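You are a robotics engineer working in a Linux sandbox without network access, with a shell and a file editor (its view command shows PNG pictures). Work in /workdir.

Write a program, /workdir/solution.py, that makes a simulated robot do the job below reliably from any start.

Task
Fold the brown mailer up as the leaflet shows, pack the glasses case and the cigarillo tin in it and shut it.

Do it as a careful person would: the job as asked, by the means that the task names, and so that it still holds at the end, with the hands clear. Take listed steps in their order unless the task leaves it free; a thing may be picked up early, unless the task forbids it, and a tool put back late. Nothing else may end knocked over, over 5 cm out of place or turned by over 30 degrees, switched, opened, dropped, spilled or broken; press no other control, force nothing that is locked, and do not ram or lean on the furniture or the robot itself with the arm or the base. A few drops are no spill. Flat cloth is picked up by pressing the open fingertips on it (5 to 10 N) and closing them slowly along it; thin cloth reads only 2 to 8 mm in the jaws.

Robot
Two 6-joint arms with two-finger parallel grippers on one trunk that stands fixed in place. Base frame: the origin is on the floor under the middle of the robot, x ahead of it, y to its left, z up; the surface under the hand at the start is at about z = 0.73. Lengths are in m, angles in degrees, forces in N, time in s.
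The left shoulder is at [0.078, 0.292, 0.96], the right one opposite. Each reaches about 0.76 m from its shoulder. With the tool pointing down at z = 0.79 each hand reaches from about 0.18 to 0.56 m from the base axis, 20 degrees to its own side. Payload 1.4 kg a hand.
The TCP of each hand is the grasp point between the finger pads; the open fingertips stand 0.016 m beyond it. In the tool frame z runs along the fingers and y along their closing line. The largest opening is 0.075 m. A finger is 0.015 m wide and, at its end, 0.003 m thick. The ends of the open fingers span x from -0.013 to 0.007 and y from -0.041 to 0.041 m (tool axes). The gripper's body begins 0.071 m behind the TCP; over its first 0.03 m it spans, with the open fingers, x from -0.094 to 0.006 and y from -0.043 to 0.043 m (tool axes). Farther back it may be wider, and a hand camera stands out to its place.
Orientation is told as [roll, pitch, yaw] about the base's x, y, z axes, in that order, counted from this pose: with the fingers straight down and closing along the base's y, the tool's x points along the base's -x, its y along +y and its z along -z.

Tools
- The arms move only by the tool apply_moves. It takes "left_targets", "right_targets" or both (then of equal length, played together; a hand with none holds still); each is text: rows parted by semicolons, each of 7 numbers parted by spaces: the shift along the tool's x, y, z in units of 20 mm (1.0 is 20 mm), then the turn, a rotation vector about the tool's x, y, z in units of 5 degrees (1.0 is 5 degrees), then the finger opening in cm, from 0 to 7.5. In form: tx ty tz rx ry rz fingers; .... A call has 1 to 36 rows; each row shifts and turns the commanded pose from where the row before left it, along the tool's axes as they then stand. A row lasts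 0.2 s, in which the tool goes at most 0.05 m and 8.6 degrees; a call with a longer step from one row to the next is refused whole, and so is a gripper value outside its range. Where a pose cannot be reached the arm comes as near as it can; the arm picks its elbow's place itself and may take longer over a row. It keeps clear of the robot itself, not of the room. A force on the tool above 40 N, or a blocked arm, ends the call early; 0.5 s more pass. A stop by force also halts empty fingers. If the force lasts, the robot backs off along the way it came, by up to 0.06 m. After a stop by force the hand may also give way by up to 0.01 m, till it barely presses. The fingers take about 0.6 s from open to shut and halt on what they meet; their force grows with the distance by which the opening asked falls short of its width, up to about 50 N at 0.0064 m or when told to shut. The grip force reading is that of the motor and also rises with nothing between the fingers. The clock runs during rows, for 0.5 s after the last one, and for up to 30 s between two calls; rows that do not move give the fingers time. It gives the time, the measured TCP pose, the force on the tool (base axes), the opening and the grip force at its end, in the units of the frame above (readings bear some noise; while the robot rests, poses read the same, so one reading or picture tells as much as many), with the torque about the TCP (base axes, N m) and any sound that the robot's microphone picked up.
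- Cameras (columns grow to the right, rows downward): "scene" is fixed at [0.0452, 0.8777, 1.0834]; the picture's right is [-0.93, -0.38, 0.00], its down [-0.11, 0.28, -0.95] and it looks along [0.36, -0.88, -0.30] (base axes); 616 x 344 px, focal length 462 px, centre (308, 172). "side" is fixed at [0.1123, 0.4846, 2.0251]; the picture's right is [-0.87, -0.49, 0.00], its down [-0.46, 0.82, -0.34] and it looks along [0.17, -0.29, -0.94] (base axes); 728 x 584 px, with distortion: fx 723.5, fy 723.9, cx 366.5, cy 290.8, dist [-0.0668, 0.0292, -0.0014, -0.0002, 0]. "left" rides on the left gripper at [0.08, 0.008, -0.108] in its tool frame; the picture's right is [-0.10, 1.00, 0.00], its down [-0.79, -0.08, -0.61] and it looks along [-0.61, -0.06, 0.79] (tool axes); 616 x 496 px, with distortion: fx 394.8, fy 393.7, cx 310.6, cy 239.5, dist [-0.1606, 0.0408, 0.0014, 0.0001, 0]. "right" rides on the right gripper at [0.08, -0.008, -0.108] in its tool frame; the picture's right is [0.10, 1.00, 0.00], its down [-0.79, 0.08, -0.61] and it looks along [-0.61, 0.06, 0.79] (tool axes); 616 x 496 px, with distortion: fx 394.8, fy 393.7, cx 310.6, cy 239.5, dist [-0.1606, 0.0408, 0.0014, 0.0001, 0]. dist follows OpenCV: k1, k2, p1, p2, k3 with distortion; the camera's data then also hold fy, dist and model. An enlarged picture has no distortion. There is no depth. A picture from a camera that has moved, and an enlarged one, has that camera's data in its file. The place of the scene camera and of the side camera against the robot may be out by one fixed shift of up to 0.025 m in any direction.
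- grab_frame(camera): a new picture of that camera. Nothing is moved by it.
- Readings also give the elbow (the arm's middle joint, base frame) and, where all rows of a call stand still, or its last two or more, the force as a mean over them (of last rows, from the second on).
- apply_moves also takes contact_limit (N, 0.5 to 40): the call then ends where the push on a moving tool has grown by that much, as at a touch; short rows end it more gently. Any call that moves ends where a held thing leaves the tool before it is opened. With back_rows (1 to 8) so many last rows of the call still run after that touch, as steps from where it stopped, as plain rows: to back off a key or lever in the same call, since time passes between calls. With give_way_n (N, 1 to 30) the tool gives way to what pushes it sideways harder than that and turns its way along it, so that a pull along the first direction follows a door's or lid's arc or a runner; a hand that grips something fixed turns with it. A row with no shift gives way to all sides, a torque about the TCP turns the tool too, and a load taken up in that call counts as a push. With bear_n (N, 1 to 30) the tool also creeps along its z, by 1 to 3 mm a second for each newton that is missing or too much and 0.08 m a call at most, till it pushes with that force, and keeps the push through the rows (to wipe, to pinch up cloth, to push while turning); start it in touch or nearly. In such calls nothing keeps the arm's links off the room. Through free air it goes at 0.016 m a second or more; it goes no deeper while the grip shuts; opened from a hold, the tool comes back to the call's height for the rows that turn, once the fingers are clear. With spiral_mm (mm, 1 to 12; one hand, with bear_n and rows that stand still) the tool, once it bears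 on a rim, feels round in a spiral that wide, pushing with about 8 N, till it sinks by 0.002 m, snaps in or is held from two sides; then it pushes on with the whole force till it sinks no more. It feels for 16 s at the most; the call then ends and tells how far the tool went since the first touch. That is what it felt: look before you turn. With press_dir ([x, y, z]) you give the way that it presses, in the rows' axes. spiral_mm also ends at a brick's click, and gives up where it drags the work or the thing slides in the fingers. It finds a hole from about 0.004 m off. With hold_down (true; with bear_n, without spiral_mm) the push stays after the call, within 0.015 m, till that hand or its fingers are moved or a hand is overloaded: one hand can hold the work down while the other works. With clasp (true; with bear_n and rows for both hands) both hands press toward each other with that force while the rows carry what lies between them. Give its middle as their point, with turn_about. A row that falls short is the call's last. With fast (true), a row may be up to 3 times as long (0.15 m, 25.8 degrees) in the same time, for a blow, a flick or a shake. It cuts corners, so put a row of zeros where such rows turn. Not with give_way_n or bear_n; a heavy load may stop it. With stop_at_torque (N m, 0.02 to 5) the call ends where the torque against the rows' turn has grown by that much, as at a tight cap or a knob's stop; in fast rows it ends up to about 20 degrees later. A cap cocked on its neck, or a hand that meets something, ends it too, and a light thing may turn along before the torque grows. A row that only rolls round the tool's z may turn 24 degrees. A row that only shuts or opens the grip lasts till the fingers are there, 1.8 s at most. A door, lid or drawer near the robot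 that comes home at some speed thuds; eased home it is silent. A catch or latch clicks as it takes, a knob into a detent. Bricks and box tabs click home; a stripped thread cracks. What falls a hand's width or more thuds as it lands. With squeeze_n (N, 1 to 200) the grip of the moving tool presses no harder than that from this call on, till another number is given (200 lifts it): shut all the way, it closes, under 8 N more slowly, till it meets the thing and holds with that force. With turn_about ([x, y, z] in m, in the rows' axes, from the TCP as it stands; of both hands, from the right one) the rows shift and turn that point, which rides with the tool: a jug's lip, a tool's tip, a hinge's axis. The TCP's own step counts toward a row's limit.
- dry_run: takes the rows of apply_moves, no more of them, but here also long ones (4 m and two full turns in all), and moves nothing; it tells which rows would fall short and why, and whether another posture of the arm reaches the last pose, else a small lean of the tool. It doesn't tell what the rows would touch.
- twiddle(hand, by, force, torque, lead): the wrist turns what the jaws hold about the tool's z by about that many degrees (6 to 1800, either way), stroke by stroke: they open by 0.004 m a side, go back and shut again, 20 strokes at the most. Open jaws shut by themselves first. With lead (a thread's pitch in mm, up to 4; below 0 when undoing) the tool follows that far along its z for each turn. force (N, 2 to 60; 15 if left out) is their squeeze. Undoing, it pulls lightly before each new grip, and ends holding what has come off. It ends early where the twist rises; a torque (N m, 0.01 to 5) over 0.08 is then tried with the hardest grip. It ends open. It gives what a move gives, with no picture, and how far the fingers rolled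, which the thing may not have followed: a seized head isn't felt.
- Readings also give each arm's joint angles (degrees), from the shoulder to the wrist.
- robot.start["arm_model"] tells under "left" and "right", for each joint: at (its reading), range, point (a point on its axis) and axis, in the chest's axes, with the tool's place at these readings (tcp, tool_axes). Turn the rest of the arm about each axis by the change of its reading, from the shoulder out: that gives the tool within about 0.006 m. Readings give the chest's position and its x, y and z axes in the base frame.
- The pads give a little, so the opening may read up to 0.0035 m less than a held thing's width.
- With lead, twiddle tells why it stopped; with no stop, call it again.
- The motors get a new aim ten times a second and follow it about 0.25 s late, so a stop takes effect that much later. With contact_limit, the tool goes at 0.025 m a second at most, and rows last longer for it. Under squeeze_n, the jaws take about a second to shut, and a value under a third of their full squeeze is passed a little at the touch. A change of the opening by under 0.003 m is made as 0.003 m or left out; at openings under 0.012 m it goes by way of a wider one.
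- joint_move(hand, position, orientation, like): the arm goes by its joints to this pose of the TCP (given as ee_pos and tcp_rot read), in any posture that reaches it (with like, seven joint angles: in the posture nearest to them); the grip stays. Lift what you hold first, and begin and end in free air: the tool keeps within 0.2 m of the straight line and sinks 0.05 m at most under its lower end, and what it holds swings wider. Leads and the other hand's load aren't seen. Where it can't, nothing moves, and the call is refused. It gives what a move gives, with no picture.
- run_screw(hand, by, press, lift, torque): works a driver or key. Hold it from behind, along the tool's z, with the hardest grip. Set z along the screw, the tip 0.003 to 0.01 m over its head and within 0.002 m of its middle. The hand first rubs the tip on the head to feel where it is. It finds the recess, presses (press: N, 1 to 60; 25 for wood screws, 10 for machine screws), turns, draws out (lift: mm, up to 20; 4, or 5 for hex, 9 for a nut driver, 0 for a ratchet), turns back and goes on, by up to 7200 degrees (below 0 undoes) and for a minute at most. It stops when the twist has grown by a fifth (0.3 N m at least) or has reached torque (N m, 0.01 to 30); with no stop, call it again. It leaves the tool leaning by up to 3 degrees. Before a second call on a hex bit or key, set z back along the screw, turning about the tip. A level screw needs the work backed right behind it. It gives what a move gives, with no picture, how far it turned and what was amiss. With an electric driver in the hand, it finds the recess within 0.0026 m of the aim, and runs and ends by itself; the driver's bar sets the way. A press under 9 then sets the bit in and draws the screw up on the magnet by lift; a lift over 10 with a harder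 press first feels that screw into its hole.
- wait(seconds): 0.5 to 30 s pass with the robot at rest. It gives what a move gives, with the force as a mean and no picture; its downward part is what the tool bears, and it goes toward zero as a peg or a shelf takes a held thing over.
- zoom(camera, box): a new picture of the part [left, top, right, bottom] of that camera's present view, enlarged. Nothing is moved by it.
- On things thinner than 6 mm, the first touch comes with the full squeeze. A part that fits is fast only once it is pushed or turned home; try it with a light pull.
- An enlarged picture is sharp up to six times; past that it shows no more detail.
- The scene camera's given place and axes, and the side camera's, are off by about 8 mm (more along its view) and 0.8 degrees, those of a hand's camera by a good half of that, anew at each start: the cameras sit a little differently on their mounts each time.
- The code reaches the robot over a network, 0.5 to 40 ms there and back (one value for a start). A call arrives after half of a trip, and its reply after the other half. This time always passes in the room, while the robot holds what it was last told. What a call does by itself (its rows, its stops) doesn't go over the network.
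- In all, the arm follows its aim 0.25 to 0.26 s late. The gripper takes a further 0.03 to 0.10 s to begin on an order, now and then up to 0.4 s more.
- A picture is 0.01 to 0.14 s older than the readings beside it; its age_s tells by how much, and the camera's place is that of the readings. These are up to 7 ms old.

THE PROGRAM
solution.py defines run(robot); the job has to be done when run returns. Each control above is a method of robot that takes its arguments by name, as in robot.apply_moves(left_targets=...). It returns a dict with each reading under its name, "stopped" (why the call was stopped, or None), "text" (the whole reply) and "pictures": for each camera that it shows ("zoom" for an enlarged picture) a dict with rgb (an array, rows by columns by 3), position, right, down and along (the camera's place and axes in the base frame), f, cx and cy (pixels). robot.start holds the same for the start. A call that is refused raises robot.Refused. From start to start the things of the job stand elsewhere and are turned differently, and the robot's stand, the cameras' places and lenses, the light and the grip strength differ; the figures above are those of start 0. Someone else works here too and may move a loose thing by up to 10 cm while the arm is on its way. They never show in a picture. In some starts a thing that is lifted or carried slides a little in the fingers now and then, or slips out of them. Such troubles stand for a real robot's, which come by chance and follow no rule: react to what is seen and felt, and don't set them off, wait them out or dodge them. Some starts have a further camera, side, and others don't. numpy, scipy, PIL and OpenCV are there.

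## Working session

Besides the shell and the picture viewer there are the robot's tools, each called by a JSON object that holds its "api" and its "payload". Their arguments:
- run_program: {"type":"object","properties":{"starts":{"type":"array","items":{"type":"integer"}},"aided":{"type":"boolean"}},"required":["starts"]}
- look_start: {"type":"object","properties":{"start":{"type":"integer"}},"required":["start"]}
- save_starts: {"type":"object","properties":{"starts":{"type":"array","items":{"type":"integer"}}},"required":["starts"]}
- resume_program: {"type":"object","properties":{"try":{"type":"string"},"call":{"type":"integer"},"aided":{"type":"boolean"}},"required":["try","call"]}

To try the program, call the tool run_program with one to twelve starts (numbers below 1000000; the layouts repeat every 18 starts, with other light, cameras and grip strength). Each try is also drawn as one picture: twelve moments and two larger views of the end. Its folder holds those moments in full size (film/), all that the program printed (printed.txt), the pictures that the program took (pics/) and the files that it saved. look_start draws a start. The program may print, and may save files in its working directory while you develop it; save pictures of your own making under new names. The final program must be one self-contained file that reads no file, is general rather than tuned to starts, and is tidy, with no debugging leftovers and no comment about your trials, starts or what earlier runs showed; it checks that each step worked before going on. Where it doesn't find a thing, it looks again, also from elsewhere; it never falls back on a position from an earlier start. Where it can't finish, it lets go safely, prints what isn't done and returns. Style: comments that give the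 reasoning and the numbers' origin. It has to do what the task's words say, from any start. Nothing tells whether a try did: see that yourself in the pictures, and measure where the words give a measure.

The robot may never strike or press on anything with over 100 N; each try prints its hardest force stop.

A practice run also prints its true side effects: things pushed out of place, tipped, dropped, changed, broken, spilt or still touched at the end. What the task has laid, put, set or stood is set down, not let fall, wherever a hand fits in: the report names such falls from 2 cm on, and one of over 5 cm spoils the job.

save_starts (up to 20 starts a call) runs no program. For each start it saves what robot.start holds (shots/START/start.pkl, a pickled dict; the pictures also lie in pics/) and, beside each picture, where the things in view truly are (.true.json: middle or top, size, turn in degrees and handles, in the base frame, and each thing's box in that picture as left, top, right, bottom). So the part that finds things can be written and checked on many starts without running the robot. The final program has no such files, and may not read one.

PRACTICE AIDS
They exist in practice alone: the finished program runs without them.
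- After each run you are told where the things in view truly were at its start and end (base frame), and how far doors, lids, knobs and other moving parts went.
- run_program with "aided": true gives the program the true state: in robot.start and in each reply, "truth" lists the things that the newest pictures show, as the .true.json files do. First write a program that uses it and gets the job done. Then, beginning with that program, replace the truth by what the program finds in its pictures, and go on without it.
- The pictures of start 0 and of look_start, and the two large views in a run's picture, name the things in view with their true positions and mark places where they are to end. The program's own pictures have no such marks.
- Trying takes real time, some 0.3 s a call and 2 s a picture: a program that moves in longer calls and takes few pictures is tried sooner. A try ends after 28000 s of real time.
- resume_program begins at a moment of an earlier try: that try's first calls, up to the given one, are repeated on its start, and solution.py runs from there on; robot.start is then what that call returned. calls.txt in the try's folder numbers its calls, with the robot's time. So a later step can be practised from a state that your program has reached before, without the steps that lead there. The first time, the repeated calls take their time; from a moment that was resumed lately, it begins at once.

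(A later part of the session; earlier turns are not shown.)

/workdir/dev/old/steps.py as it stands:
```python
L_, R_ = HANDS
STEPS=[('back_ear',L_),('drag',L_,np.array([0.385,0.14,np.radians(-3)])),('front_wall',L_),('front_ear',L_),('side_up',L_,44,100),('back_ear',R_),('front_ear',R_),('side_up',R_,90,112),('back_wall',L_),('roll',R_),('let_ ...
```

```bash
cd /workdir/dev; sed -n 300,561p steps.py
```

```text
        def put(o, grip=0, up=0):
            return slack(jaws([*self.to_base([-2, 0, 0])[:2], self.world.pose[2] + np.pi / 2], level, 0, o[1], grip), up)

        self.park('left')
        if name not in self.goods:
            raise Lost('the %s is not to be seen' % name)
        high = TABLE + 0.095 - level  # the walls are 68 mm high
        for _ in range(4):  # until it is seen, from just above, where the hand has gone for it
            on_board = name in self.board and np.linalg.norm((self.goods[name] - self.board[name])[:2]) < 0.03
            floor = TABLE + BOARD * on_board
            o = self.best(h, [(end, slant) for slant in (20, 30, 10, 40) for end in (0, 1)], lambda o: [pick(o), put(o, width, high), put(o, width)])
            self.travel(h, slack(pick(o), 0.06))
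            was, now = self.goods[name], find_goods(self.world, [self.view(h)], name, floor)
            if now is None:
                raise Lost('the %s is not where it was' % name)
            now[2] -= np.pi * np.round((now[2] - was[2]) / np.pi)
            self.goods[name] = now
            if (np.abs(now - was) < [0.015, 0.015, 0.2]).all():
                break
        w = pick(o)
        self.move({h: [slack(w, 0.025)]})
        self.settle(h)
        self.move({h: [w]}, 0.008)
        self.move({h: [w._replace(grip=0)]}, rest=4, squeeze_n=25)
        self.gripped(h, size[1])
        self.move({h: [slack(w, 0.035)._replace(grip=0)]}, carrying=True)
        load = np.array([[*(w.R.T @ (UP * 0.007 + unit(w.R[:, 0] * [1, 1, 0]) * d) + TIP), 0.025] for d in (-0.05, 0, 0.05)])
        self.travel(h, self.nudged(put(o, 0, high), [-35, -200, 0]), load)
        self.look()
        self.gripped(h, size[1])
        self.move({h: [self.nudged(put(o, 0, high), -20 * U), put(o, 0, high)]}, carrying=True)
        self.settle(h, carrying=True)
        self.move({h: [put(o, 0, 0.012), put(o, 0, -0.002)]}, 0.012, rest=1, carrying=True)
        self.move({h: [put(o, width + 0.7)]}, rest=2)
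        self.move({h: [put(o, width + 0.7, high), self.nudged(put(o, width + 0.7, high), [-20, -20, 10])]})
        if not self.inside(name, self.look(3)):
            raise Lost('the %s is not in the box' % name)
        self.packed.append(name)

    def inside(self, name, views):
        """Whether some view shows 15 square cm of that thing's colour through the box's mouth."""
        for view in views:
            Rc, eye, _ = self.world.camera(view, self.world.x)
            mouth = np.array([self.to_base([u, v, 68]) for u, v in ((-59, -92), (59, -92), (59, 92), (-59, 92))])
            C = (mouth - eye) @ Rc
            if C[:, 2].min() > 0.02:
                shown = cv2.fillConvexPoly(np.zeros_like(view.hidden), view.pix(C).astype(np.int32), 1) & coloured(view, name)
                if shown.sum() * (C[:, 2].mean() / view.f[0]) ** 2 > 0.0015 * 0.5:
                    return True
        return False

    def flap(self, h):
        """Bends the flap to about 105 degrees only: its spring against the front wall is what keeps the lid shut."""
        s = SIDE[h]

        def at(o, deg, grip=0, pull=0, lid=0):
            D = turn(UP, s * o[0])
            return self.on_panel('flap', (241.5 + 22, s * 45), D @ -U, D @ V * s, grip, pull * U, TIP, lid=lid, flap=deg)

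        def path(o):
            start = self.angle('flap')
            return [at(o, deg, 0, np.interp(deg - start, (0, 15), (0, 2.2))) for deg in np.linspace(start, o[1], 15)]

        def astride(grip, back=0):
            w = at(o, self.angle('flap'), grip, 0, self.angle('lid'))
            return w._replace(p=w.p - w.R[:, 2] * back)

        o = self.pair(h, [(slant, top) for top in (104, 94, 84) for slant in (90, 78, 66)], lambda o: few(path(o)),
                      [(-59, -s * 30), (-59, -s * 50)], enough=0.004, flap=105, lid=3)
        self.travel(h, astride(4, 0.06))
        self.look()
        self.move({h: [astride(4)]}, 0.02)
        self.settle(h)
        self.move({h: [astride(0)]}, rest=2, squeeze_n=50)
        self.gripped(h, 0.003)
        self.work(h, path(o), 0.02, rest=8)
        self.work(h, [at(o, deg) for deg in np.linspace(o[1], 0.56 * o[1], 7)[1:]], 0.02)
        self.let_go(h, 3, 0.06)
        self.world.expect(3, lid=0)
        self.look(3, flap=0.55 * o[1])

    def wing(self, h):
        """One finger pushes the wing round, then the jaws pinch it against the lid, so that it stays past 90 degrees."""
        s, name = SIDE[h], 'wing' + LETTER[h]

        def at(o, deg, need=0, off=0, grip=7.5):
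            """The front finger's innermost corner on the wing's outer face; the lid gives by 3 degrees a newton."""
            lid = self.angle('lid') + 3 * need * np.cos(np.radians(deg))
            R, t = [a[NAMES.index(name)] for a in fold({**self.world.angles(), name: deg, 'lid': lid})]
            hand = lean(s * o[0], 0, -s * o[1])
            tip = TIP + [-0.005 * s * np.sign(hand[1, 0]), -np.sign(hand[0, 1]) * grip / 200, 0]
            spot = [187, s * (87.5 + np.interp(deg, (140, 175), (44, 30))), -np.interp(deg, (0, 90), (6, 1.5)) - off]
            return self.way(R @ spot + t * 1000, hand, grip, R @ [0, s * 0.15 * (deg < 100), 1] * need, tip=tip)

        def plan(o):
            return [at(o, 0, 0, 14)] + [at(o, deg, 3.2) for deg in (0, 50, 90, 125)] + [at(o, 175, 0, 0, 0.6)]

        o = self.pair(h, [(90, 45), (90, 38), (-90, 75), (-90, 68), (90, 32), (-90, 62)], plan,
                      [(-59, -s * 30), (-59, -s * 50), (-59, s * 25)], ('flap',), **{name: 160})
        self.travel(h, self.nudged(at(o, self.angle(name), 0, 14), s * 40 * V))
        self.look()
        start = self.angle(name)
        self.move({h: [at(o, start, 0, 14)]})
        ways = [at(o, deg, np.interp(deg - start, (0, 15), (1, 3.2))) for deg in np.linspace(start, 125, 20)]
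        ways += [at(o, deg, need, 0, grip) for deg, need, grip in via([(130, 3.2, 7), (145, 3, 3.5), (160, 1, 1.8), (175, 0, 0.6)], 10)]
        self.work(h, ways, 0.01)
        self.move({h: [ways[-1]._replace(grip=0)]}, rest=10, squeeze_n=12)
        back = [at(o, deg, 0, 3, grip) for deg, grip in via([(160, 2.5), (135, 5), (110, 7), (85, 7.5)], 7)]
        self.work(h, back + [self.nudged(back[-1], s * 40 * V)], 0.025)
        self.world.expect(3, lid=self.angle('lid'))
        self.look(3, **{name: 98})

    def on_lid(self, h, roll, lid, flap, pitch, r, spare, back, down):
        """One fingertip on the flap, r from its crease, the other on the lid or spare short of it, pushing back and down so hard."""
        Rs, ts = fold({**self.world.angles(), 'lid': lid, 'flap': flap})
        (A, a), (B, b) = [(Rs[NAMES.index(n)], ts[NAMES.index(n)] * 1000) for n in ('lid', 'flap')]
        hinge, front, across = A @ [127, 0, -1.5] + a, B @ [241.5 + r, -SIDE[h] * 20, -1.5] + b, turn(V, -pitch) @ U
        span = min((hinge - front) @ A[:, 2] / (across @ A[:, 2]) + spare, 75)
        return self.way(front + across * span / 2, turn(V, -pitch) @ lean(-SIDE[h] * 90, 0, -SIDE[h] * roll), span / 10, U * back - UP * down)

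    def reopen(self, h, spots):
        """A lid that has been down yields too easily for its flap to be curled: shut fingers under the flap's end bend it back."""
        def path(o):
            end = rise(U, self.angle('lid') + 90)[0] * 114.5 + rise(U, self.angle('lid', 'flap') + 90)[0] * 61
            start, R = np.degrees(np.arctan2(end[2], -end[0])), turn(V, -o[0]) @ lean(-SIDE[h] * 90, 0, -SIDE[h] * o[1])
            return [self.push(np.array([56, 0, 68]), -U, np.linalg.norm(end), deg, 1.5, R, 0, 18, 0.5)
                    for deg in np.linspace(start, start + self.angle('lid') + 32, 20)]

        o = self.pair(h, list(product((40, 30), (15, 30))), lambda o: few(path(o)), spots, press=13)
        self.travel(h, self.nudged(path(o)[0], [-25, 0, -5]))
        ways = path(o)
        self.move({h: ways}, 0.015, rest=10)
        self.move({h: [self.nudged(ways[-1], [-130, 0, -20])]})
        self.look(5, 10, lid=4, flap=self.angle('flap'))

    def shut(self, h):
        """Curls the flap under until it rests on the wings, brings the lid down so that all three enter the box, and presses it home."""
        s = SIDE[h]

        def path(o):
            """The forces are those of the two creases on the fingers. The front finger guides the flap in from just over the front wall."""
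            lid, flap, pitch = self.angle('lid'), self.angle('flap'), o[1]
            keys = [(lid, flap, pitch, 42, 26, 0, 0), (lid + 7, flap + 16, pitch, 42, 22, 0, 2), (lid + 10, 90, pitch, 40, 18, 1.2, 4.5),
                    (lid + 11, 105, pitch, 38, 16, 2.6, 6), (lid + 12, 117, pitch - 3, 38, 14, 4, 6.5),
                    (lid + 15, 117, pitch - 6, 38, 0, 3.5, 7), (max(26, lid + 19), 117, pitch - 7, 38, 0, 2.5, 7.5),
                    (38, 117, -6, 38, 0, 3.5, 7.5), (46, 117, -3, 40, 0, 4, 8), (54, 117, 3, 41, 0, 4, 7.5), (62, 117, 10, 41, 0, 3.5, 7),
                    (70, 117, 10, 33, 6, 3, 7.5), (78, 108, 2, 14, 12, 2, 8), (85, 98, -3, 1, 16, 1, 9)]
            return [self.on_lid(h, o[0], *k) for k in via(keys, 3 * len(keys) - 2)]

        def press(r, grip, force):
            """The rear finger on the shut lid, r from its crease."""
            return self.way((59 - r, -s * 20, 70), turn(V, grip) @ lean(-s * 90, 0, -s * o[0]), grip, -force * UP, s)

        o, ridge = (20, 0), [(-25, -s * 95.5)]
        if 15 < self.angle('lid') < 65:
            self.reopen(h, ridge)
        if self.angle('lid') < 65:
            o = self.pair(h, [(roll, pitch) for pitch in (0, 8, 16) for roll in (20, 30)],
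                          lambda o: [slack(path(o)[0], 0.025)] + few(path(o), 7), ridge, press=13)
            self.travel(h, slack(path(o)[0], 0.025))
            self.look()
            ways = path(o)
            self.move({h: ways[:13]}, 0.01, rest=1)
            self.move({h: ways[13:16]}, 0.01, rest=4, squeeze_n=14)  # the jaws must hold the corner before the lid goes on
            self.move({h: ways[16:] + [press(45, 7.5, 11)]}, 0.01, rest=6)
            self.move({h: [slack(press(45, 7.5, 0), up) for up in (0, 0.05)]})
            self.look(5, 8, LID_STATES[1:], **LID_STATES[0])
            if self.angle('lid') < 65:
                raise Halt('the lid sprang open')
        w = press(98, 0, 9)
        self.travel(h, slack(w, 0.05))
        self.move({h: [slack(w), w]}, 0.012, rest=12)
        self.move({h: [slack(w), slack(w, 0.1)]})
        self.look(3, 8, LID_STATES[1:], **LID_STATES[0])

    def steps(self):
        """What is to be done, how, how to tell that it is, and the creases that a failed attempt may have left anywhere."""
        L, R = HANDS

        def crease(what, act, least, *names, also=(), states=()):
            return what, act, lambda: self.angle(*names) >= least, names + also, states

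        def to_place():
            if self.place is None:
                self.place = self.working_place()
            self.drag()

        return [
            ('find the mailer', self.calibrate, lambda: self.table is not None, ()),
            crease('fold the left back ear', lambda: self.back_ear(L), 65, 'bearL'),
            ('slide the blank within reach', to_place, lambda: self.place is not None and self.in_place(1.5), ()),
            crease('raise the front wall', lambda: self.front_wall(L), 84, 'front', also=('fearL', 'fearR')),
            crease('fold the left front ear', lambda: self.front_ear(L), 72, 'fearL', also=('front',)),
            crease('crease the left side', lambda: self.side_up(L, 44, 100), 55, 'outerL', 'topL', 'innerL'),
            crease('fold the right back ear', lambda: self.back_ear(R), 65, 'bearR'),
            crease('fold the right front ear', lambda: self.front_ear(R), 72, 'fearR', also=('front',)),
            crease('crease the right side', lambda: self.side_up(R, 90, 112), 80, 'outerR', 'topR', 'innerR'),
            ('raise the back wall and roll the right side', self.first_side, lambda: R in self.rolled,
             ('back', 'outerR', 'topR', 'innerR'), WALL_STATES[R]),
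            ('roll the left side', lambda: self.roll(L), lambda: L in self.rolled, ('outerL', 'topL', 'innerL'), WALL_STATES[L]),
            *[('pack the ' + n, lambda n=n: self.pack(n), lambda n=n: n in self.packed, ()) for n in GOODS],
            crease('fold the flap', lambda: self.flap(R), 42, 'flap', also=('lid',)),
            crease('fold the right wing', lambda: self.wing(R), 88, 'wingR', also=('lid',)),
            crease('fold the left wing', lambda: self.wing(L), 88, 'wingL', also=('lid',)),
            crease('shut the lid', lambda: self.shut(L), 87, 'lid', also=('flap',), states=LID_STATES)]

    def hands_off(self):
        """Frees both hands and raises them; goods that are still in the jaws are set down first."""
        for h, arm in self.arm.items():
            low = (arm.aim.p + arm.aim.R @ TIP)[2] - TABLE
            if arm.aim.grip == 0 and arm.opening > 0.03:
                self.move({h: [slack(arm.aim, 0.003 - low)]}, 0.01)
            if low < 0.2:
                self.let_go(h, max(arm.opening * 100 + 0.7, 3) if arm.opening < 0.065 else 7.5, 0.04)

    def recover(self, trouble, creases, states):
        self.hands_off()
        self.world.expect(15, **{n: self.angle(n) for n in creases})
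        if not isinstance(trouble, Lost):
            return self.look(8, others=states)
        if self.table is not None:
            for h in HANDS:
                self.park(h)
            self.survey()

    def attempt(self, what, act, done, creases, states=()):
        """Up to four tries at one step, each from what is seen after the last."""
        trouble = None
        for _ in range(4):
            try:
                if trouble:
                    self.recover(trouble, creases, states)
                    trouble = None
                if not done():
                    if not self.in_place(3) and self.angle('lid') < 20:
                        self.drag()
                    act()
                if done():
                    return
            except (Halt, self.robot.Refused) as error:
                trouble = error
        raise Halt(trouble or 'it does not stay')


FINAL_PLACE = np.array([0.378, 0.17, 0])  # from here both arms reach round the standing lid, and clear the beam at the rolls


def run(robot):
    job = Job(robot)
    todo = job.steps()
    try:
        while todo:
            job.attempt(*todo[0])
            todo.pop(0)
    except Halt as why:
        print('Not done: %s (%s).' % (', '.join(step[0] for step in todo), why))
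    try:
        job.hands_off()
        for h in HANDS:
            job.park(h)
    except (Halt, robot.Refused) as why:
        print('The hands could not be parked (%s).' % why)
```

```bash
cd /workdir/dev; cat est.py
```

```text
# ---------------------------------------------------------------- the filter

OUTLINE, CUT, FAINT = range(3)  # an edge against the room; a cut edge's dark flutes against card; plain card against card
Edges = namedtuple('Edges', 'px normal kind weight panel at grad')
GRID = 0.004  # m per cell of the maps of the table, which span x from -0.2 to 1.1 and y from -0.7 to 0.9
CELLS = np.stack(np.meshgrid(np.arange(-0.2, 1.1, GRID), np.arange(-0.7, 0.9, GRID), TABLE, indexing='ij'), -1)[:, :, 0]


def cell(points):
    """(column, row) in those maps."""
    return ((np.asarray(points)[..., :2] - CELLS[0, 0, :2]) / GRID)[..., ::-1]


def contrast(view, e, reach):
    """How much each place across each edge, up to reach pixels either way, looks like that edge: 1 is plain to see."""
    s = np.arange(-reach - 2, reach + 3)
    across = e.px[:, None] + s[:, None] * e.normal[:, None]
    along = 1.5 * e.normal[:, None, ::-1] * [1, -1]

    def step(image):
        k = sum(sample(image, across + t * along) for t in (-1, 0, 1)) / 3
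        return (k[:, :-4] + 1.5 * k[:, 1:-3] - 1.5 * k[:, 3:-1] - k[:, 4:]) / 2.5

    warm, light, kind = step(view.warm) / 0.11, step(view.light) / 0.25, e.kind[:, None]
    return np.where(kind == OUTLINE, warm, np.where(kind == CUT, light, np.abs(light))) * view.sees(across[:, 2:-2])


class World:
    """Kalman filter over the arms' and cameras' errors, the mailer's place and its creases."""

    def __init__(self, kin):
        self.kin, self.at, self.x, spread = kin, {}, np.zeros(0), []
        deg = np.radians
        # Each arm: six joint offsets (the task's 2 to 6 degrees sit in the light wrist) and the sag of joints 2 to 5 per N m;
        # the shift of its base; what is left of its error at the present posture ('play'); its camera's shift and turn.
        blocks = [(h, deg([0] * 7 + [0.1, 0.85, 1]), deg([0.5, 0.5, 0.5, 3, 2.5, 2.5, 0.1, 0.15, 0.4, 0.4])) for h in HANDS]
        blocks += [(h + ' base', [0] * 3, [0.002] * 3) for h in HANDS]
        blocks += [(h + ' play', [0] * 6, deg([0.12, 0.15, 0.15, 0.25, 0.25, 0.3])) for h in HANDS]
        blocks += [(h + ' cam', [0] * 6, [0.004, 0.003, 0.005, *deg([0.5] * 3)]) for h in HANDS]
        blocks += [('scene', [0] * 6, [0.015] * 6), ('box', [0.4, 0.1, 0], [0.1] * 3), ('fold', [0] * 16, [1e-3] * 16)]
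        for name, mean, sd in blocks:
            self.at[name] = np.arange(len(sd)) + len(self.x)
            self.x, spread = np.r_[self.x, mean], np.r_[spread, sd]
        # Pointing down in front of its shoulder, a hand is only millimetres off: there the shift cancels the offsets.
        L = np.eye(len(self.x))
        for h in HANDS:
            p = np.array([0.35, 0.3 * SIDE[h], 0.9])
            L[np.ix_(self.at[h + ' base'], self.at[h][:6])] = -kin[h].jac(kin[h].ik(p, R0, kin[h].guess(p))[0])[2][:3]
        self.spread, self.P = spread, L * spread ** 2 @ L.T
        self.doubted, self.loose = [], np.ones(len(HINGES), bool)
        self.rng = np.random.default_rng(0)

    def basis(self, h, q):
        """Joint offsets per state variable; the sag counts from the torques of a middling posture."""
        tau = gravity_torque(self.kin[h], q) - [0, 8, 4.5, 0, 0, 0]
        B = np.zeros((6, len(self.x)))
        B[:, self.at[h]], B[:, self.at[h + ' play']] = np.hstack([np.eye(6), np.diag(tau)[:, 1:5]]), np.eye(6)
        return B

    def offset(self, h, q):
        return self.basis(h, q) @ self.x

    def shift(self, h):
        return self.x[self.at[h + ' base']]

    @property
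    def pose(self):
        return self.x[self.at['box']]

    def frame(self, x=None):
        bx, by, heading = (self.x if x is None else x)[self.at['box']]
        return rotmat(UP * heading), np.array([bx, by, TABLE])

    def angles(self, x=None):
        return dict(zip(HINGES, np.degrees((self.x if x is None else x)[self.at['fold']])))

    def panels(self, x=None, **folds):
        Rb, c = self.frame(x)
        Rs, ts = fold({**self.angles(x), **folds})
        return Rb @ Rs, ts @ Rb.T + c

    def off_card(self, b, only=NAMES, **folds):
        """The least distance from the balls b to these panels."""
        Rs, ts = self.panels(**folds)
        k = [NAMES.index(n) for n in only]
        return off_box(np.einsum('kji,nkj->nki', Rs[k], b[:, None, :3] - ts[k]), b[:, 3:], BOUNDS[0][k], BOUNDS[1][k])

    def reset(self, i, mean, sd):
        self.x[i], self.P[i, :], self.P[:, i] = mean, 0, 0
        self.P[i, i] = np.square(sd)

    def observe(self, i, value, sd):
        gain = self.P[:, i] @ np.linalg.inv(self.P[np.ix_(i, i)] + sd ** 2 * np.eye(len(i)))
        self.x, self.P = self.x + gain @ (value - self.x[i]), self.P - gain @ self.P[i]

    def hinge(self, name):
        return self.at['fold'][HINGES.index(name)]

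    def expect(self, sd, **folds):
        """These creases should now stand so, give or take sd; from 5 degrees on, the next update searches their whole range."""
        for name, deg in folds.items():
            self.reset(self.hinge(name), np.radians(deg), np.radians(sd))
        self.doubted = self.doubted + [name for name in folds if sd >= 5]

    def lock(self, *names):
        """These creases are held square from now on."""
        self.expect(0.1, **dict.fromkeys(names, 90))
        self.loose[[HINGES.index(n) for n in names]] = False

    def drift(self, mm):
        """The mailer may have slid by so much (and turned as much, 0.17 m out), and what stands may have given a little."""
        box, folds = self.at['box'], self.at['fold']
        self.P[box, box] += (mm / 1000 / np.array([1, 1, 0.17])) ** 2
        off_table = (np.abs(self.x[folds]) > 0.05) @ CARRIES[:, 1:]
        self.P[folds, folds] += off_table * self.loose * np.radians(0.3 * min(mm, 4)) ** 2

    def camera(self, view, x):
        """The camera's axes and place, and its twist (shift, turn) per state variable."""
        name, A = view.name, np.zeros((6, len(x)))
        if name not in HANDS:
            d, A[:, self.at[name]] = x[self.at[name]], np.eye(6)
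            return rotmat(d[3:]) @ view.R, view.p + d[:3], A
        B = self.basis(name, view.q)
        p, R, pts, axs = self.kin[name].fk(view.q + view.bend + B @ x)
        # The camera's turn is taken about the fingertips, so that their place in its picture tells its shift alone.
        cam, tips = x[self.at[name + ' cam']], APEX * [1, 0, 1]
        D = rotmat(cam[3:])
        stalk = R @ D @ (view.p + cam[:3] - tips)
        eye = p + R @ tips + stalk
        A = np.vstack([np.cross(axs, eye - pts).T, axs.T]) @ B
        A[:, self.at[name + ' cam']] = np.block([[R, np.cross(R.T, stalk).T], [0 * R, R]])
        A[:3, self.at[name + ' base']] = np.eye(3)
        return R @ D @ view.R, eye + x[self.at[name + ' base']], A

    def edges(self, view, x, still=False):
        """The mailer's edges that this view should show; with still, only those that no doubted crease moves."""
        Rc, eye, _ = self.camera(view, x)
        Rs, ts = self.panels(x)
        i = EDGE_PANEL
        along = np.einsum('nij,nj->ni', Rs[i], EDGE_ALONG)
        out = np.cross(along, Rs[i, :, 2])
        face = Rs[:, :, 2] * np.sign(np.sum(Rs[:, :, 2] * (eye - ts), 1))[:, None]
        at = np.einsum('nij,nj->ni', Rs[i], EDGE_AT) + ts[i] + HALF * face[i] + 0.001 * out * ~EDGE_CUT[:, None]
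        C = (at - eye) @ Rc
        px = view.pix(C)
        keep = (C[:, 2] > 0.03) & (np.abs(C[:, :2]).max(1) < C[:, 2]) & view.sees(px)
        if still:
            keep &= ~CARRIES[[HINGES.index(n) for n in self.doubted]].any(0)[i]
        i, along, out, at, C, px, cut = [a[keep] for a in (i, along, out, at, C, px, EDGE_CUT)]
        grad = np.stack([(view.pix(C + 1e-5 * Rc[k]) - px) / 1e-5 for k in range(3)], -1)
        t = np.einsum('nij,nj->ni', grad, along)
        normal = t[:, ::-1] * [1, -1] / (np.linalg.norm(t, axis=1)[:, None] + 1e-9)
        normal *= np.where(np.einsum('ni,nij,nj->n', normal, grad, out) < 0, -1, 1)[:, None]
        beside = at + normal @ Rc[:, :2].T * np.maximum(0.003, 3 * C[:, 2:] / view.f[0])
        others = np.arange(len(NAMES)) != i[:, None]
        covered = ((crossings(Rs, ts, eye, at) < -0.003) & others).any(1)
        backed = (np.isfinite(crossings(Rs, ts, eye, beside)) & others).any(1)
        flutes = np.einsum('ni,nij,nj->n', normal, grad, face[i]) * -2 * HALF  # width of the cut face in pixels
        kind = np.where(backed, np.where(flutes > 1.5, CUT, FAINT), OUTLINE)
        # Points less than 5 pixels apart tell the same thing twice.
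        weight = np.minimum(np.linalg.norm(t, axis=1) * 0.004 / 5, 1) * np.where(kind == FAINT, 0.4, 1)
        keep = ~covered & (cut | ~backed)
        return Edges(*[a[keep] for a in (px, normal, kind, weight, i, at, grad)])

    def jacobian(self, view, x, e, g):
        """Change per state variable of the edges' pixels along some direction, g being that change per metre."""
        _, eye, A = self.camera(view, x)
        Rs, ts = self.panels(x)
        J = -np.hstack([g, np.cross(e.at - eye, g)]) @ A
        J[:, self.at['box']] = np.column_stack([g[:, :2], np.cross(e.at - self.frame(x)[1], g)[:, 2]])
        moment = np.cross(e.at, g)
        for k, name in enumerate(HINGES):
            axis, pivot = Rs[k + 1] @ PANELS[name].axis, Rs[k + 1] @ PANELS[name].at + ts[k + 1]
            J[:, self.at['fold'][k]] = CARRIES[k, e.panel] * (moment @ axis - g @ np.cross(axis, pivot))
        return J

    def rough(self, view, x, P):
        """Of thousands of states drawn round x, narrowing down on the best, the one whose outline fits the view best."""
        e = self.edges(view, x, still=True)
        k = np.nonzero(e.kind == OUTLINE)[0]
        if len(k) < 15:
            return x
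        e = Edges(*[a[k[::1 + len(k) // 200]] for a in e])
        J = np.stack([self.jacobian(view, x, e, e.grad[:, c]) for c in (0, 1)], -1).transpose(1, 0, 2)
        L = np.linalg.cholesky(P + 1e-14 * np.eye(len(x)))
        J = np.tensordot(L.T, J, 1)
        width, best = np.sqrt(np.mean(np.sum(J ** 2, 0))), np.zeros((1, len(x)))
        for scale in (1.4, 0.7, 0.35, 0.18, 0.09):
            blur = np.clip(0.25 * scale * width, 1.5, 12)
            slope = np.dstack(np.gradient(cv2.GaussianBlur(view.warm, (0, 0), blur))[::-1]) * (view.hidden == 0)[..., None]
            z = np.vstack([best, np.repeat(best, 1500 // len(best), 0)])
            z[len(best):] += scale * self.rng.normal(size=z[len(best):].shape)
            step = -np.sum(sample(slope, e.px + np.tensordot(z, J, 1), cv2.BORDER_CONSTANT) * e.normal, 2) * blur * 2.5
            best = z[np.argsort(-np.minimum(step / 0.2, 1) @ e.weight)[:30]]
        seen = J.reshape(len(x), -1)
        return x + L @ np.linalg.solve(seen @ seen.T + 50 * np.eye(len(x)), seen @ (best[0] @ seen))

    def fit(self, views, x, prior, P, reaches, still=False):
        """Gauss-Newton from x: each edge point is drawn to the likeliest edge within reach pixels, strays counting less."""
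        Pi = np.linalg.inv(P)
        H = Pi
        for reach in reaches:
            rows = [np.zeros((0, len(x) + 2))]
            for view in views:
                e = self.edges(view, x, still)
                if len(e.px):
                    c, s, n = contrast(view, e, reach), np.arange(-reach, reach + 1), np.arange(len(e.px))
                    j = np.clip((c * np.exp(-0.5 * (s / reach) ** 2)).argmax(1), 1, 2 * reach - 1)
                    left, peak, right = c[n, j - 1], c[n, j], c[n, j + 1]
                    d = s[j] + np.clip(0.5 * (left - right) / np.minimum(left - 2 * peak + right, -1e-6), -1, 1)
                    J = self.jacobian(view, x, e, np.einsum('ni,nij->nj', e.normal, e.grad))
                    # The model is good to 0.5 mm, the picture to 0.7 pixels; neighbours share their errors (the 8).
                    sd = np.maximum(np.hypot(0.7, 0.0005 * np.linalg.norm(e.grad[:, 0], axis=1)), reach / 4)
                    rows.append(np.column_stack([J / sd[:, None], d / sd, e.weight / 8])[peak > 0.36])
            rows = np.vstack(rows)
            J, d, dx = rows[:, :-2], rows[:, -2], np.zeros(len(x))
            for _ in range(4):
                w = rows[:, -1] / (1 + (d - J @ dx) ** 2 / 2) ** 2
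                H = J.T @ (J * w[:, None]) + Pi
                dx = np.linalg.solve(H, J.T @ (w * d) - Pi @ (x - prior))
            x = x + dx
        P = np.linalg.inv(H)
        return x, (P + P.T) / 2

    def score(self, view, x, reach=2):
        """What the view says for state x: each edge point counts for it if it is there, and against it if not."""
        e = self.edges(view, x)
        if not len(e.px):
            return 0.0
        return e.weight @ (np.clip(contrast(view, e, reach).max(1), 0, 1) - np.where(e.kind == FAINT, 0.3, 0.45))

    def match(self, views):
        """The share of the mailer's outline that is found where these views should show it."""
        due, found = 10, 0
        for view in views:
            e = self.edges(view, self.x)
            if len(e.px):
                w = e.weight * (e.kind == OUTLINE)
                due, found = due + w.sum(), found + w @ (contrast(view, e, 3).max(1) > 0.36)
        return found / due

    def scan(self, views, x):
        """x with each doubted crease at the angle that fits best, and its score; far from x's angle takes good evidence."""
        expected, total = x, 0
        for span in (180, 12)[:min(len(self.doubted), 2)]:
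            for i in map(self.hinge, self.doubted):
                angles = np.radians(np.linspace(-42, 130, 70))
                angles = np.r_[x[i], angles[np.abs(angles - x[i]) < np.radians(span)]]
                trials = np.tile(x, (len(angles), 1))
                trials[:, i] = angles
                odd = np.minimum(0.5 * (trials - expected) ** 2 / np.diag(self.P), 6).sum(1)
                scores = [sum(self.score(v, t, 3) for v in views) for t in trials] - odd
                x, total = trials[scores.argmax()], scores.max()
        return x, total

    def update(self, views, others=()):
        for view in views:
            if view.name in HANDS:
                play = self.at[view.name + ' play']
                self.reset(play, 0, np.hypot(self.spread[play], 0.5 * view.bend))
        x, P = self.x, self.P
        for view in views:  # first the panels that have not moved, view by view
            fits = [self.fit([view], start, x, P, (10, 6, 4), still=True) for start in (x, self.rough(view, x, P))]
            x, P = max(fits, key=lambda f: self.score(view, f[0]) - 0.5 * (f[0] - x) @ np.linalg.solve(P, f[0] - x))
        starts = np.tile(x, (1 + len(others), 1))
        for start, folds in zip(starts[1:], others):
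            start[[self.hinge(n) for n in folds]] = np.radians(list(folds.values()))
        x = max((self.scan(views, start) for start in starts), key=lambda found: found[1])[0]
        for i in map(self.hinge, self.doubted):  # a crease that was found far off is not drawn back
            self.x[i] = np.clip(self.x[i], x[i] - np.sqrt(self.P[i, i]), x[i] + np.sqrt(self.P[i, i]))
        self.x, self.P = self.fit(views, x, self.x, self.P, (6, 4, 3))
        self.doubted = []

    def from_above(self, view, image):
        """The image laid on the table's map, 0 where the view shows nothing."""
        Rc, eye, _ = self.camera(view, self.x)
        C = (CELLS - eye) @ Rc
        px = view.pix(C)
        return sample(image.astype(np.float32), px) * view.sees(px) * (np.abs(C[..., :2]).max(2) < C[..., 2])

    def shadow(self, eye, x):
        """The cells of the map that the mailer covers, as seen from the eye."""
        image = np.zeros(CELLS.shape[:2], np.float32)
        for R, t, p in zip(*self.panels(x), PANELS.values()):
            d = p.outline @ R[:, :2].T + t - eye
            corners = cell(eye + d * (TABLE - eye[2]) / np.minimum(d[:, 2:], -0.02))
            cv2.fillPoly(image, [np.round(corners).astype(np.int32)], 1)
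        return image

    def locate(self, views):
        """Searches the whole table for the mailer as it is folded: card within its outline and none for 3 cm round it."""
        maps = [(self.from_above(v, v.card()), self.camera(v, self.x)[1]) for v in views]
        x, best, half = self.x.copy(), (-np.inf, None), int(0.36 / GRID)
        middle = np.round(cell(self.pose)).astype(int).tolist()
        for heading in np.radians(np.arange(-180, 180, 5)):
            x[self.at['box'][2]], total = heading, 0
            for seen, eye in maps:
                card = cv2.getRectSubPix(self.shadow(eye, x), (2 * half + 1,) * 2, middle)
                fits = cv2.filter2D(seen, -1, 2 * card - cv2.dilate(card, np.ones((15, 15))), borderType=cv2.BORDER_CONSTANT)
                total = total + cv2.GaussianBlur(fits, (0, 0), 0.012 / GRID)  # the views disagree by some centimetres
            best = max(best, (total.max(), (*CELLS.reshape(-1, 3)[total.argmax(), :2], heading)))
        self.reset(self.at['box'], best[1], (0.02, 0.02, 0.07))
        for view in sorted(views, key=lambda v: -self.edges(v, self.x).weight.sum()):
            self.update([view])

    def free_table(self, views):
        """For each cell, the distance to the nearest one that is unseen, or on a sharp edge in half the views of it.

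        The table is plain and shadows are soft or move with the arms, so that is its rim, or something on it."""
        seen = edgy = 0
        for view in views:
            slope = np.hypot(*np.gradient(cv2.GaussianBlur(view.light, (0, 0), 1.2)))
            card = cv2.dilate(self.shadow(self.camera(view, self.x)[1], self.x), np.ones((5, 5)))
            seen = seen + self.from_above(view, view.hidden == 0)
            edgy = edgy + cv2.dilate(self.from_above(view, slope > 0.025) * (1 - card), np.ones((2, 2)))
        taken = (edgy >= 0.45 * seen) & (self.shadow(self.frame()[1] + UP, self.x) == 0)
        _, labels, stats, _ = cv2.connectedComponentsWithStats(taken.astype(np.uint8))
        taken &= stats[labels, cv2.CC_STAT_AREA] > 100  # smaller specks are bits of shadow
        return cv2.distanceTransform((~taken).astype(np.uint8), cv2.DIST_L2, 5) * GRID


# ---------------------------------------------------------------- the goods

# Length, width and height (m), and a mix of red, green and blue that is high for that thing and not for card or table.
GOODS = {'glasses case': (np.array([0.135, 0.052, 0.021]), (-0.85, 0, 0.85)),
         'cigarillo tin': (np.array([0.105, 0.048, 0.018]), (0.75, -1.5, 0.75))}
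BOARD = 0.008  # thickness of the board on which they lie at first


def coloured(view, name):
    rgb = cv2.blur(view.rgb, (3, 3))
    chroma = rgb @ GOODS[name][1] / (2 * rgb.mean(2) + 25)
    table = np.clip(np.percentile(chroma[view.hidden == 0], 70), -0.1, 0.05)  # the colour cast; the things read 0.2 to 0.3 more
    return ((chroma > table + 0.12) & (view.hidden == 0)).astype(np.uint8)


def find_goods(world, views, name, floor):
    """x, y and yaw of the thing, lying at height floor, from the view that shows most of it; None if none shows half of it."""
    size, found = GOODS[name][0], []
    for view in views:
        Rc, eye, _ = world.camera(view, world.x)
        for blob in cv2.findContours(coloured(view, name), cv2.RETR_EXTERNAL, cv2.CHAIN_APPROX_NONE)[0]:
            if len(blob) < 60:
                continue
            hull = cv2.convexHull(blob)[:, 0]  # bridges print and glare
            px = np.vstack([np.linspace(a, b, 1 + np.abs(b - a).max() // 3, False) for a, b in zip(hull, np.roll(hull, -1, 0))])
            rays = view.rays(px)
            down = rays @ Rc.T
            top = (eye + down * (floor + 0.7 * size[2] - eye[2]) / np.minimum(down[:, 2:], -0.01))[:, :2].astype(np.float32)
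            middle, sides, angle = cv2.minAreaRect(top)
            if (0.5 < cv2.contourArea(top) / size[:2].prod() < 2.2 and max(sides) < 1.5 * size[0] and min(sides) < 2 * size[1]
                    and 0.1 < middle[0] < 0.8 and abs(middle[1]) < 0.7):
                own = np.all([view.sees(px + d) for d in product((-6, 6), repeat=2)], 0)  # not the rim of the picture or of a finger
                guess = np.array([*middle, np.radians(angle + 90 * (sides[0] < sides[1]))])
                found.append((own.sum() * own.mean() ** 2, guess, rays[own], Rc, eye, view.f[0]))
    if not found:
        return None
    _, guess, rays, Rc, eye, f = max(found, key=lambda k: k[0])
    # The corners are rounded and the foot lies in the dark, so the colour fills a block that is some 3 mm smaller all round.
    block = np.array(list(product((-0.5, 0.5), (-0.5, 0.5), (0.3, 1)))) * (size - [0.006, 0.004, 0.001])

    def misfit(pose):
        """How many pixels each point of the outline lies outside the silhouette of a block that lies so."""
        C = (block @ rotmat(UP * pose[2]).T + [*pose[:2], floor] - eye) @ Rc
        return np.r_[(rays @ ConvexHull(C[:, :2] / C[:, 2:]).equations.T).max(1) * f, (pose - guess) / [0.01, 0.01, 0.2]]

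    return least_squares(misfit, guess, loss='soft_l1', f_scale=2, x_scale=[0.01, 0.01, 0.2]).x
```

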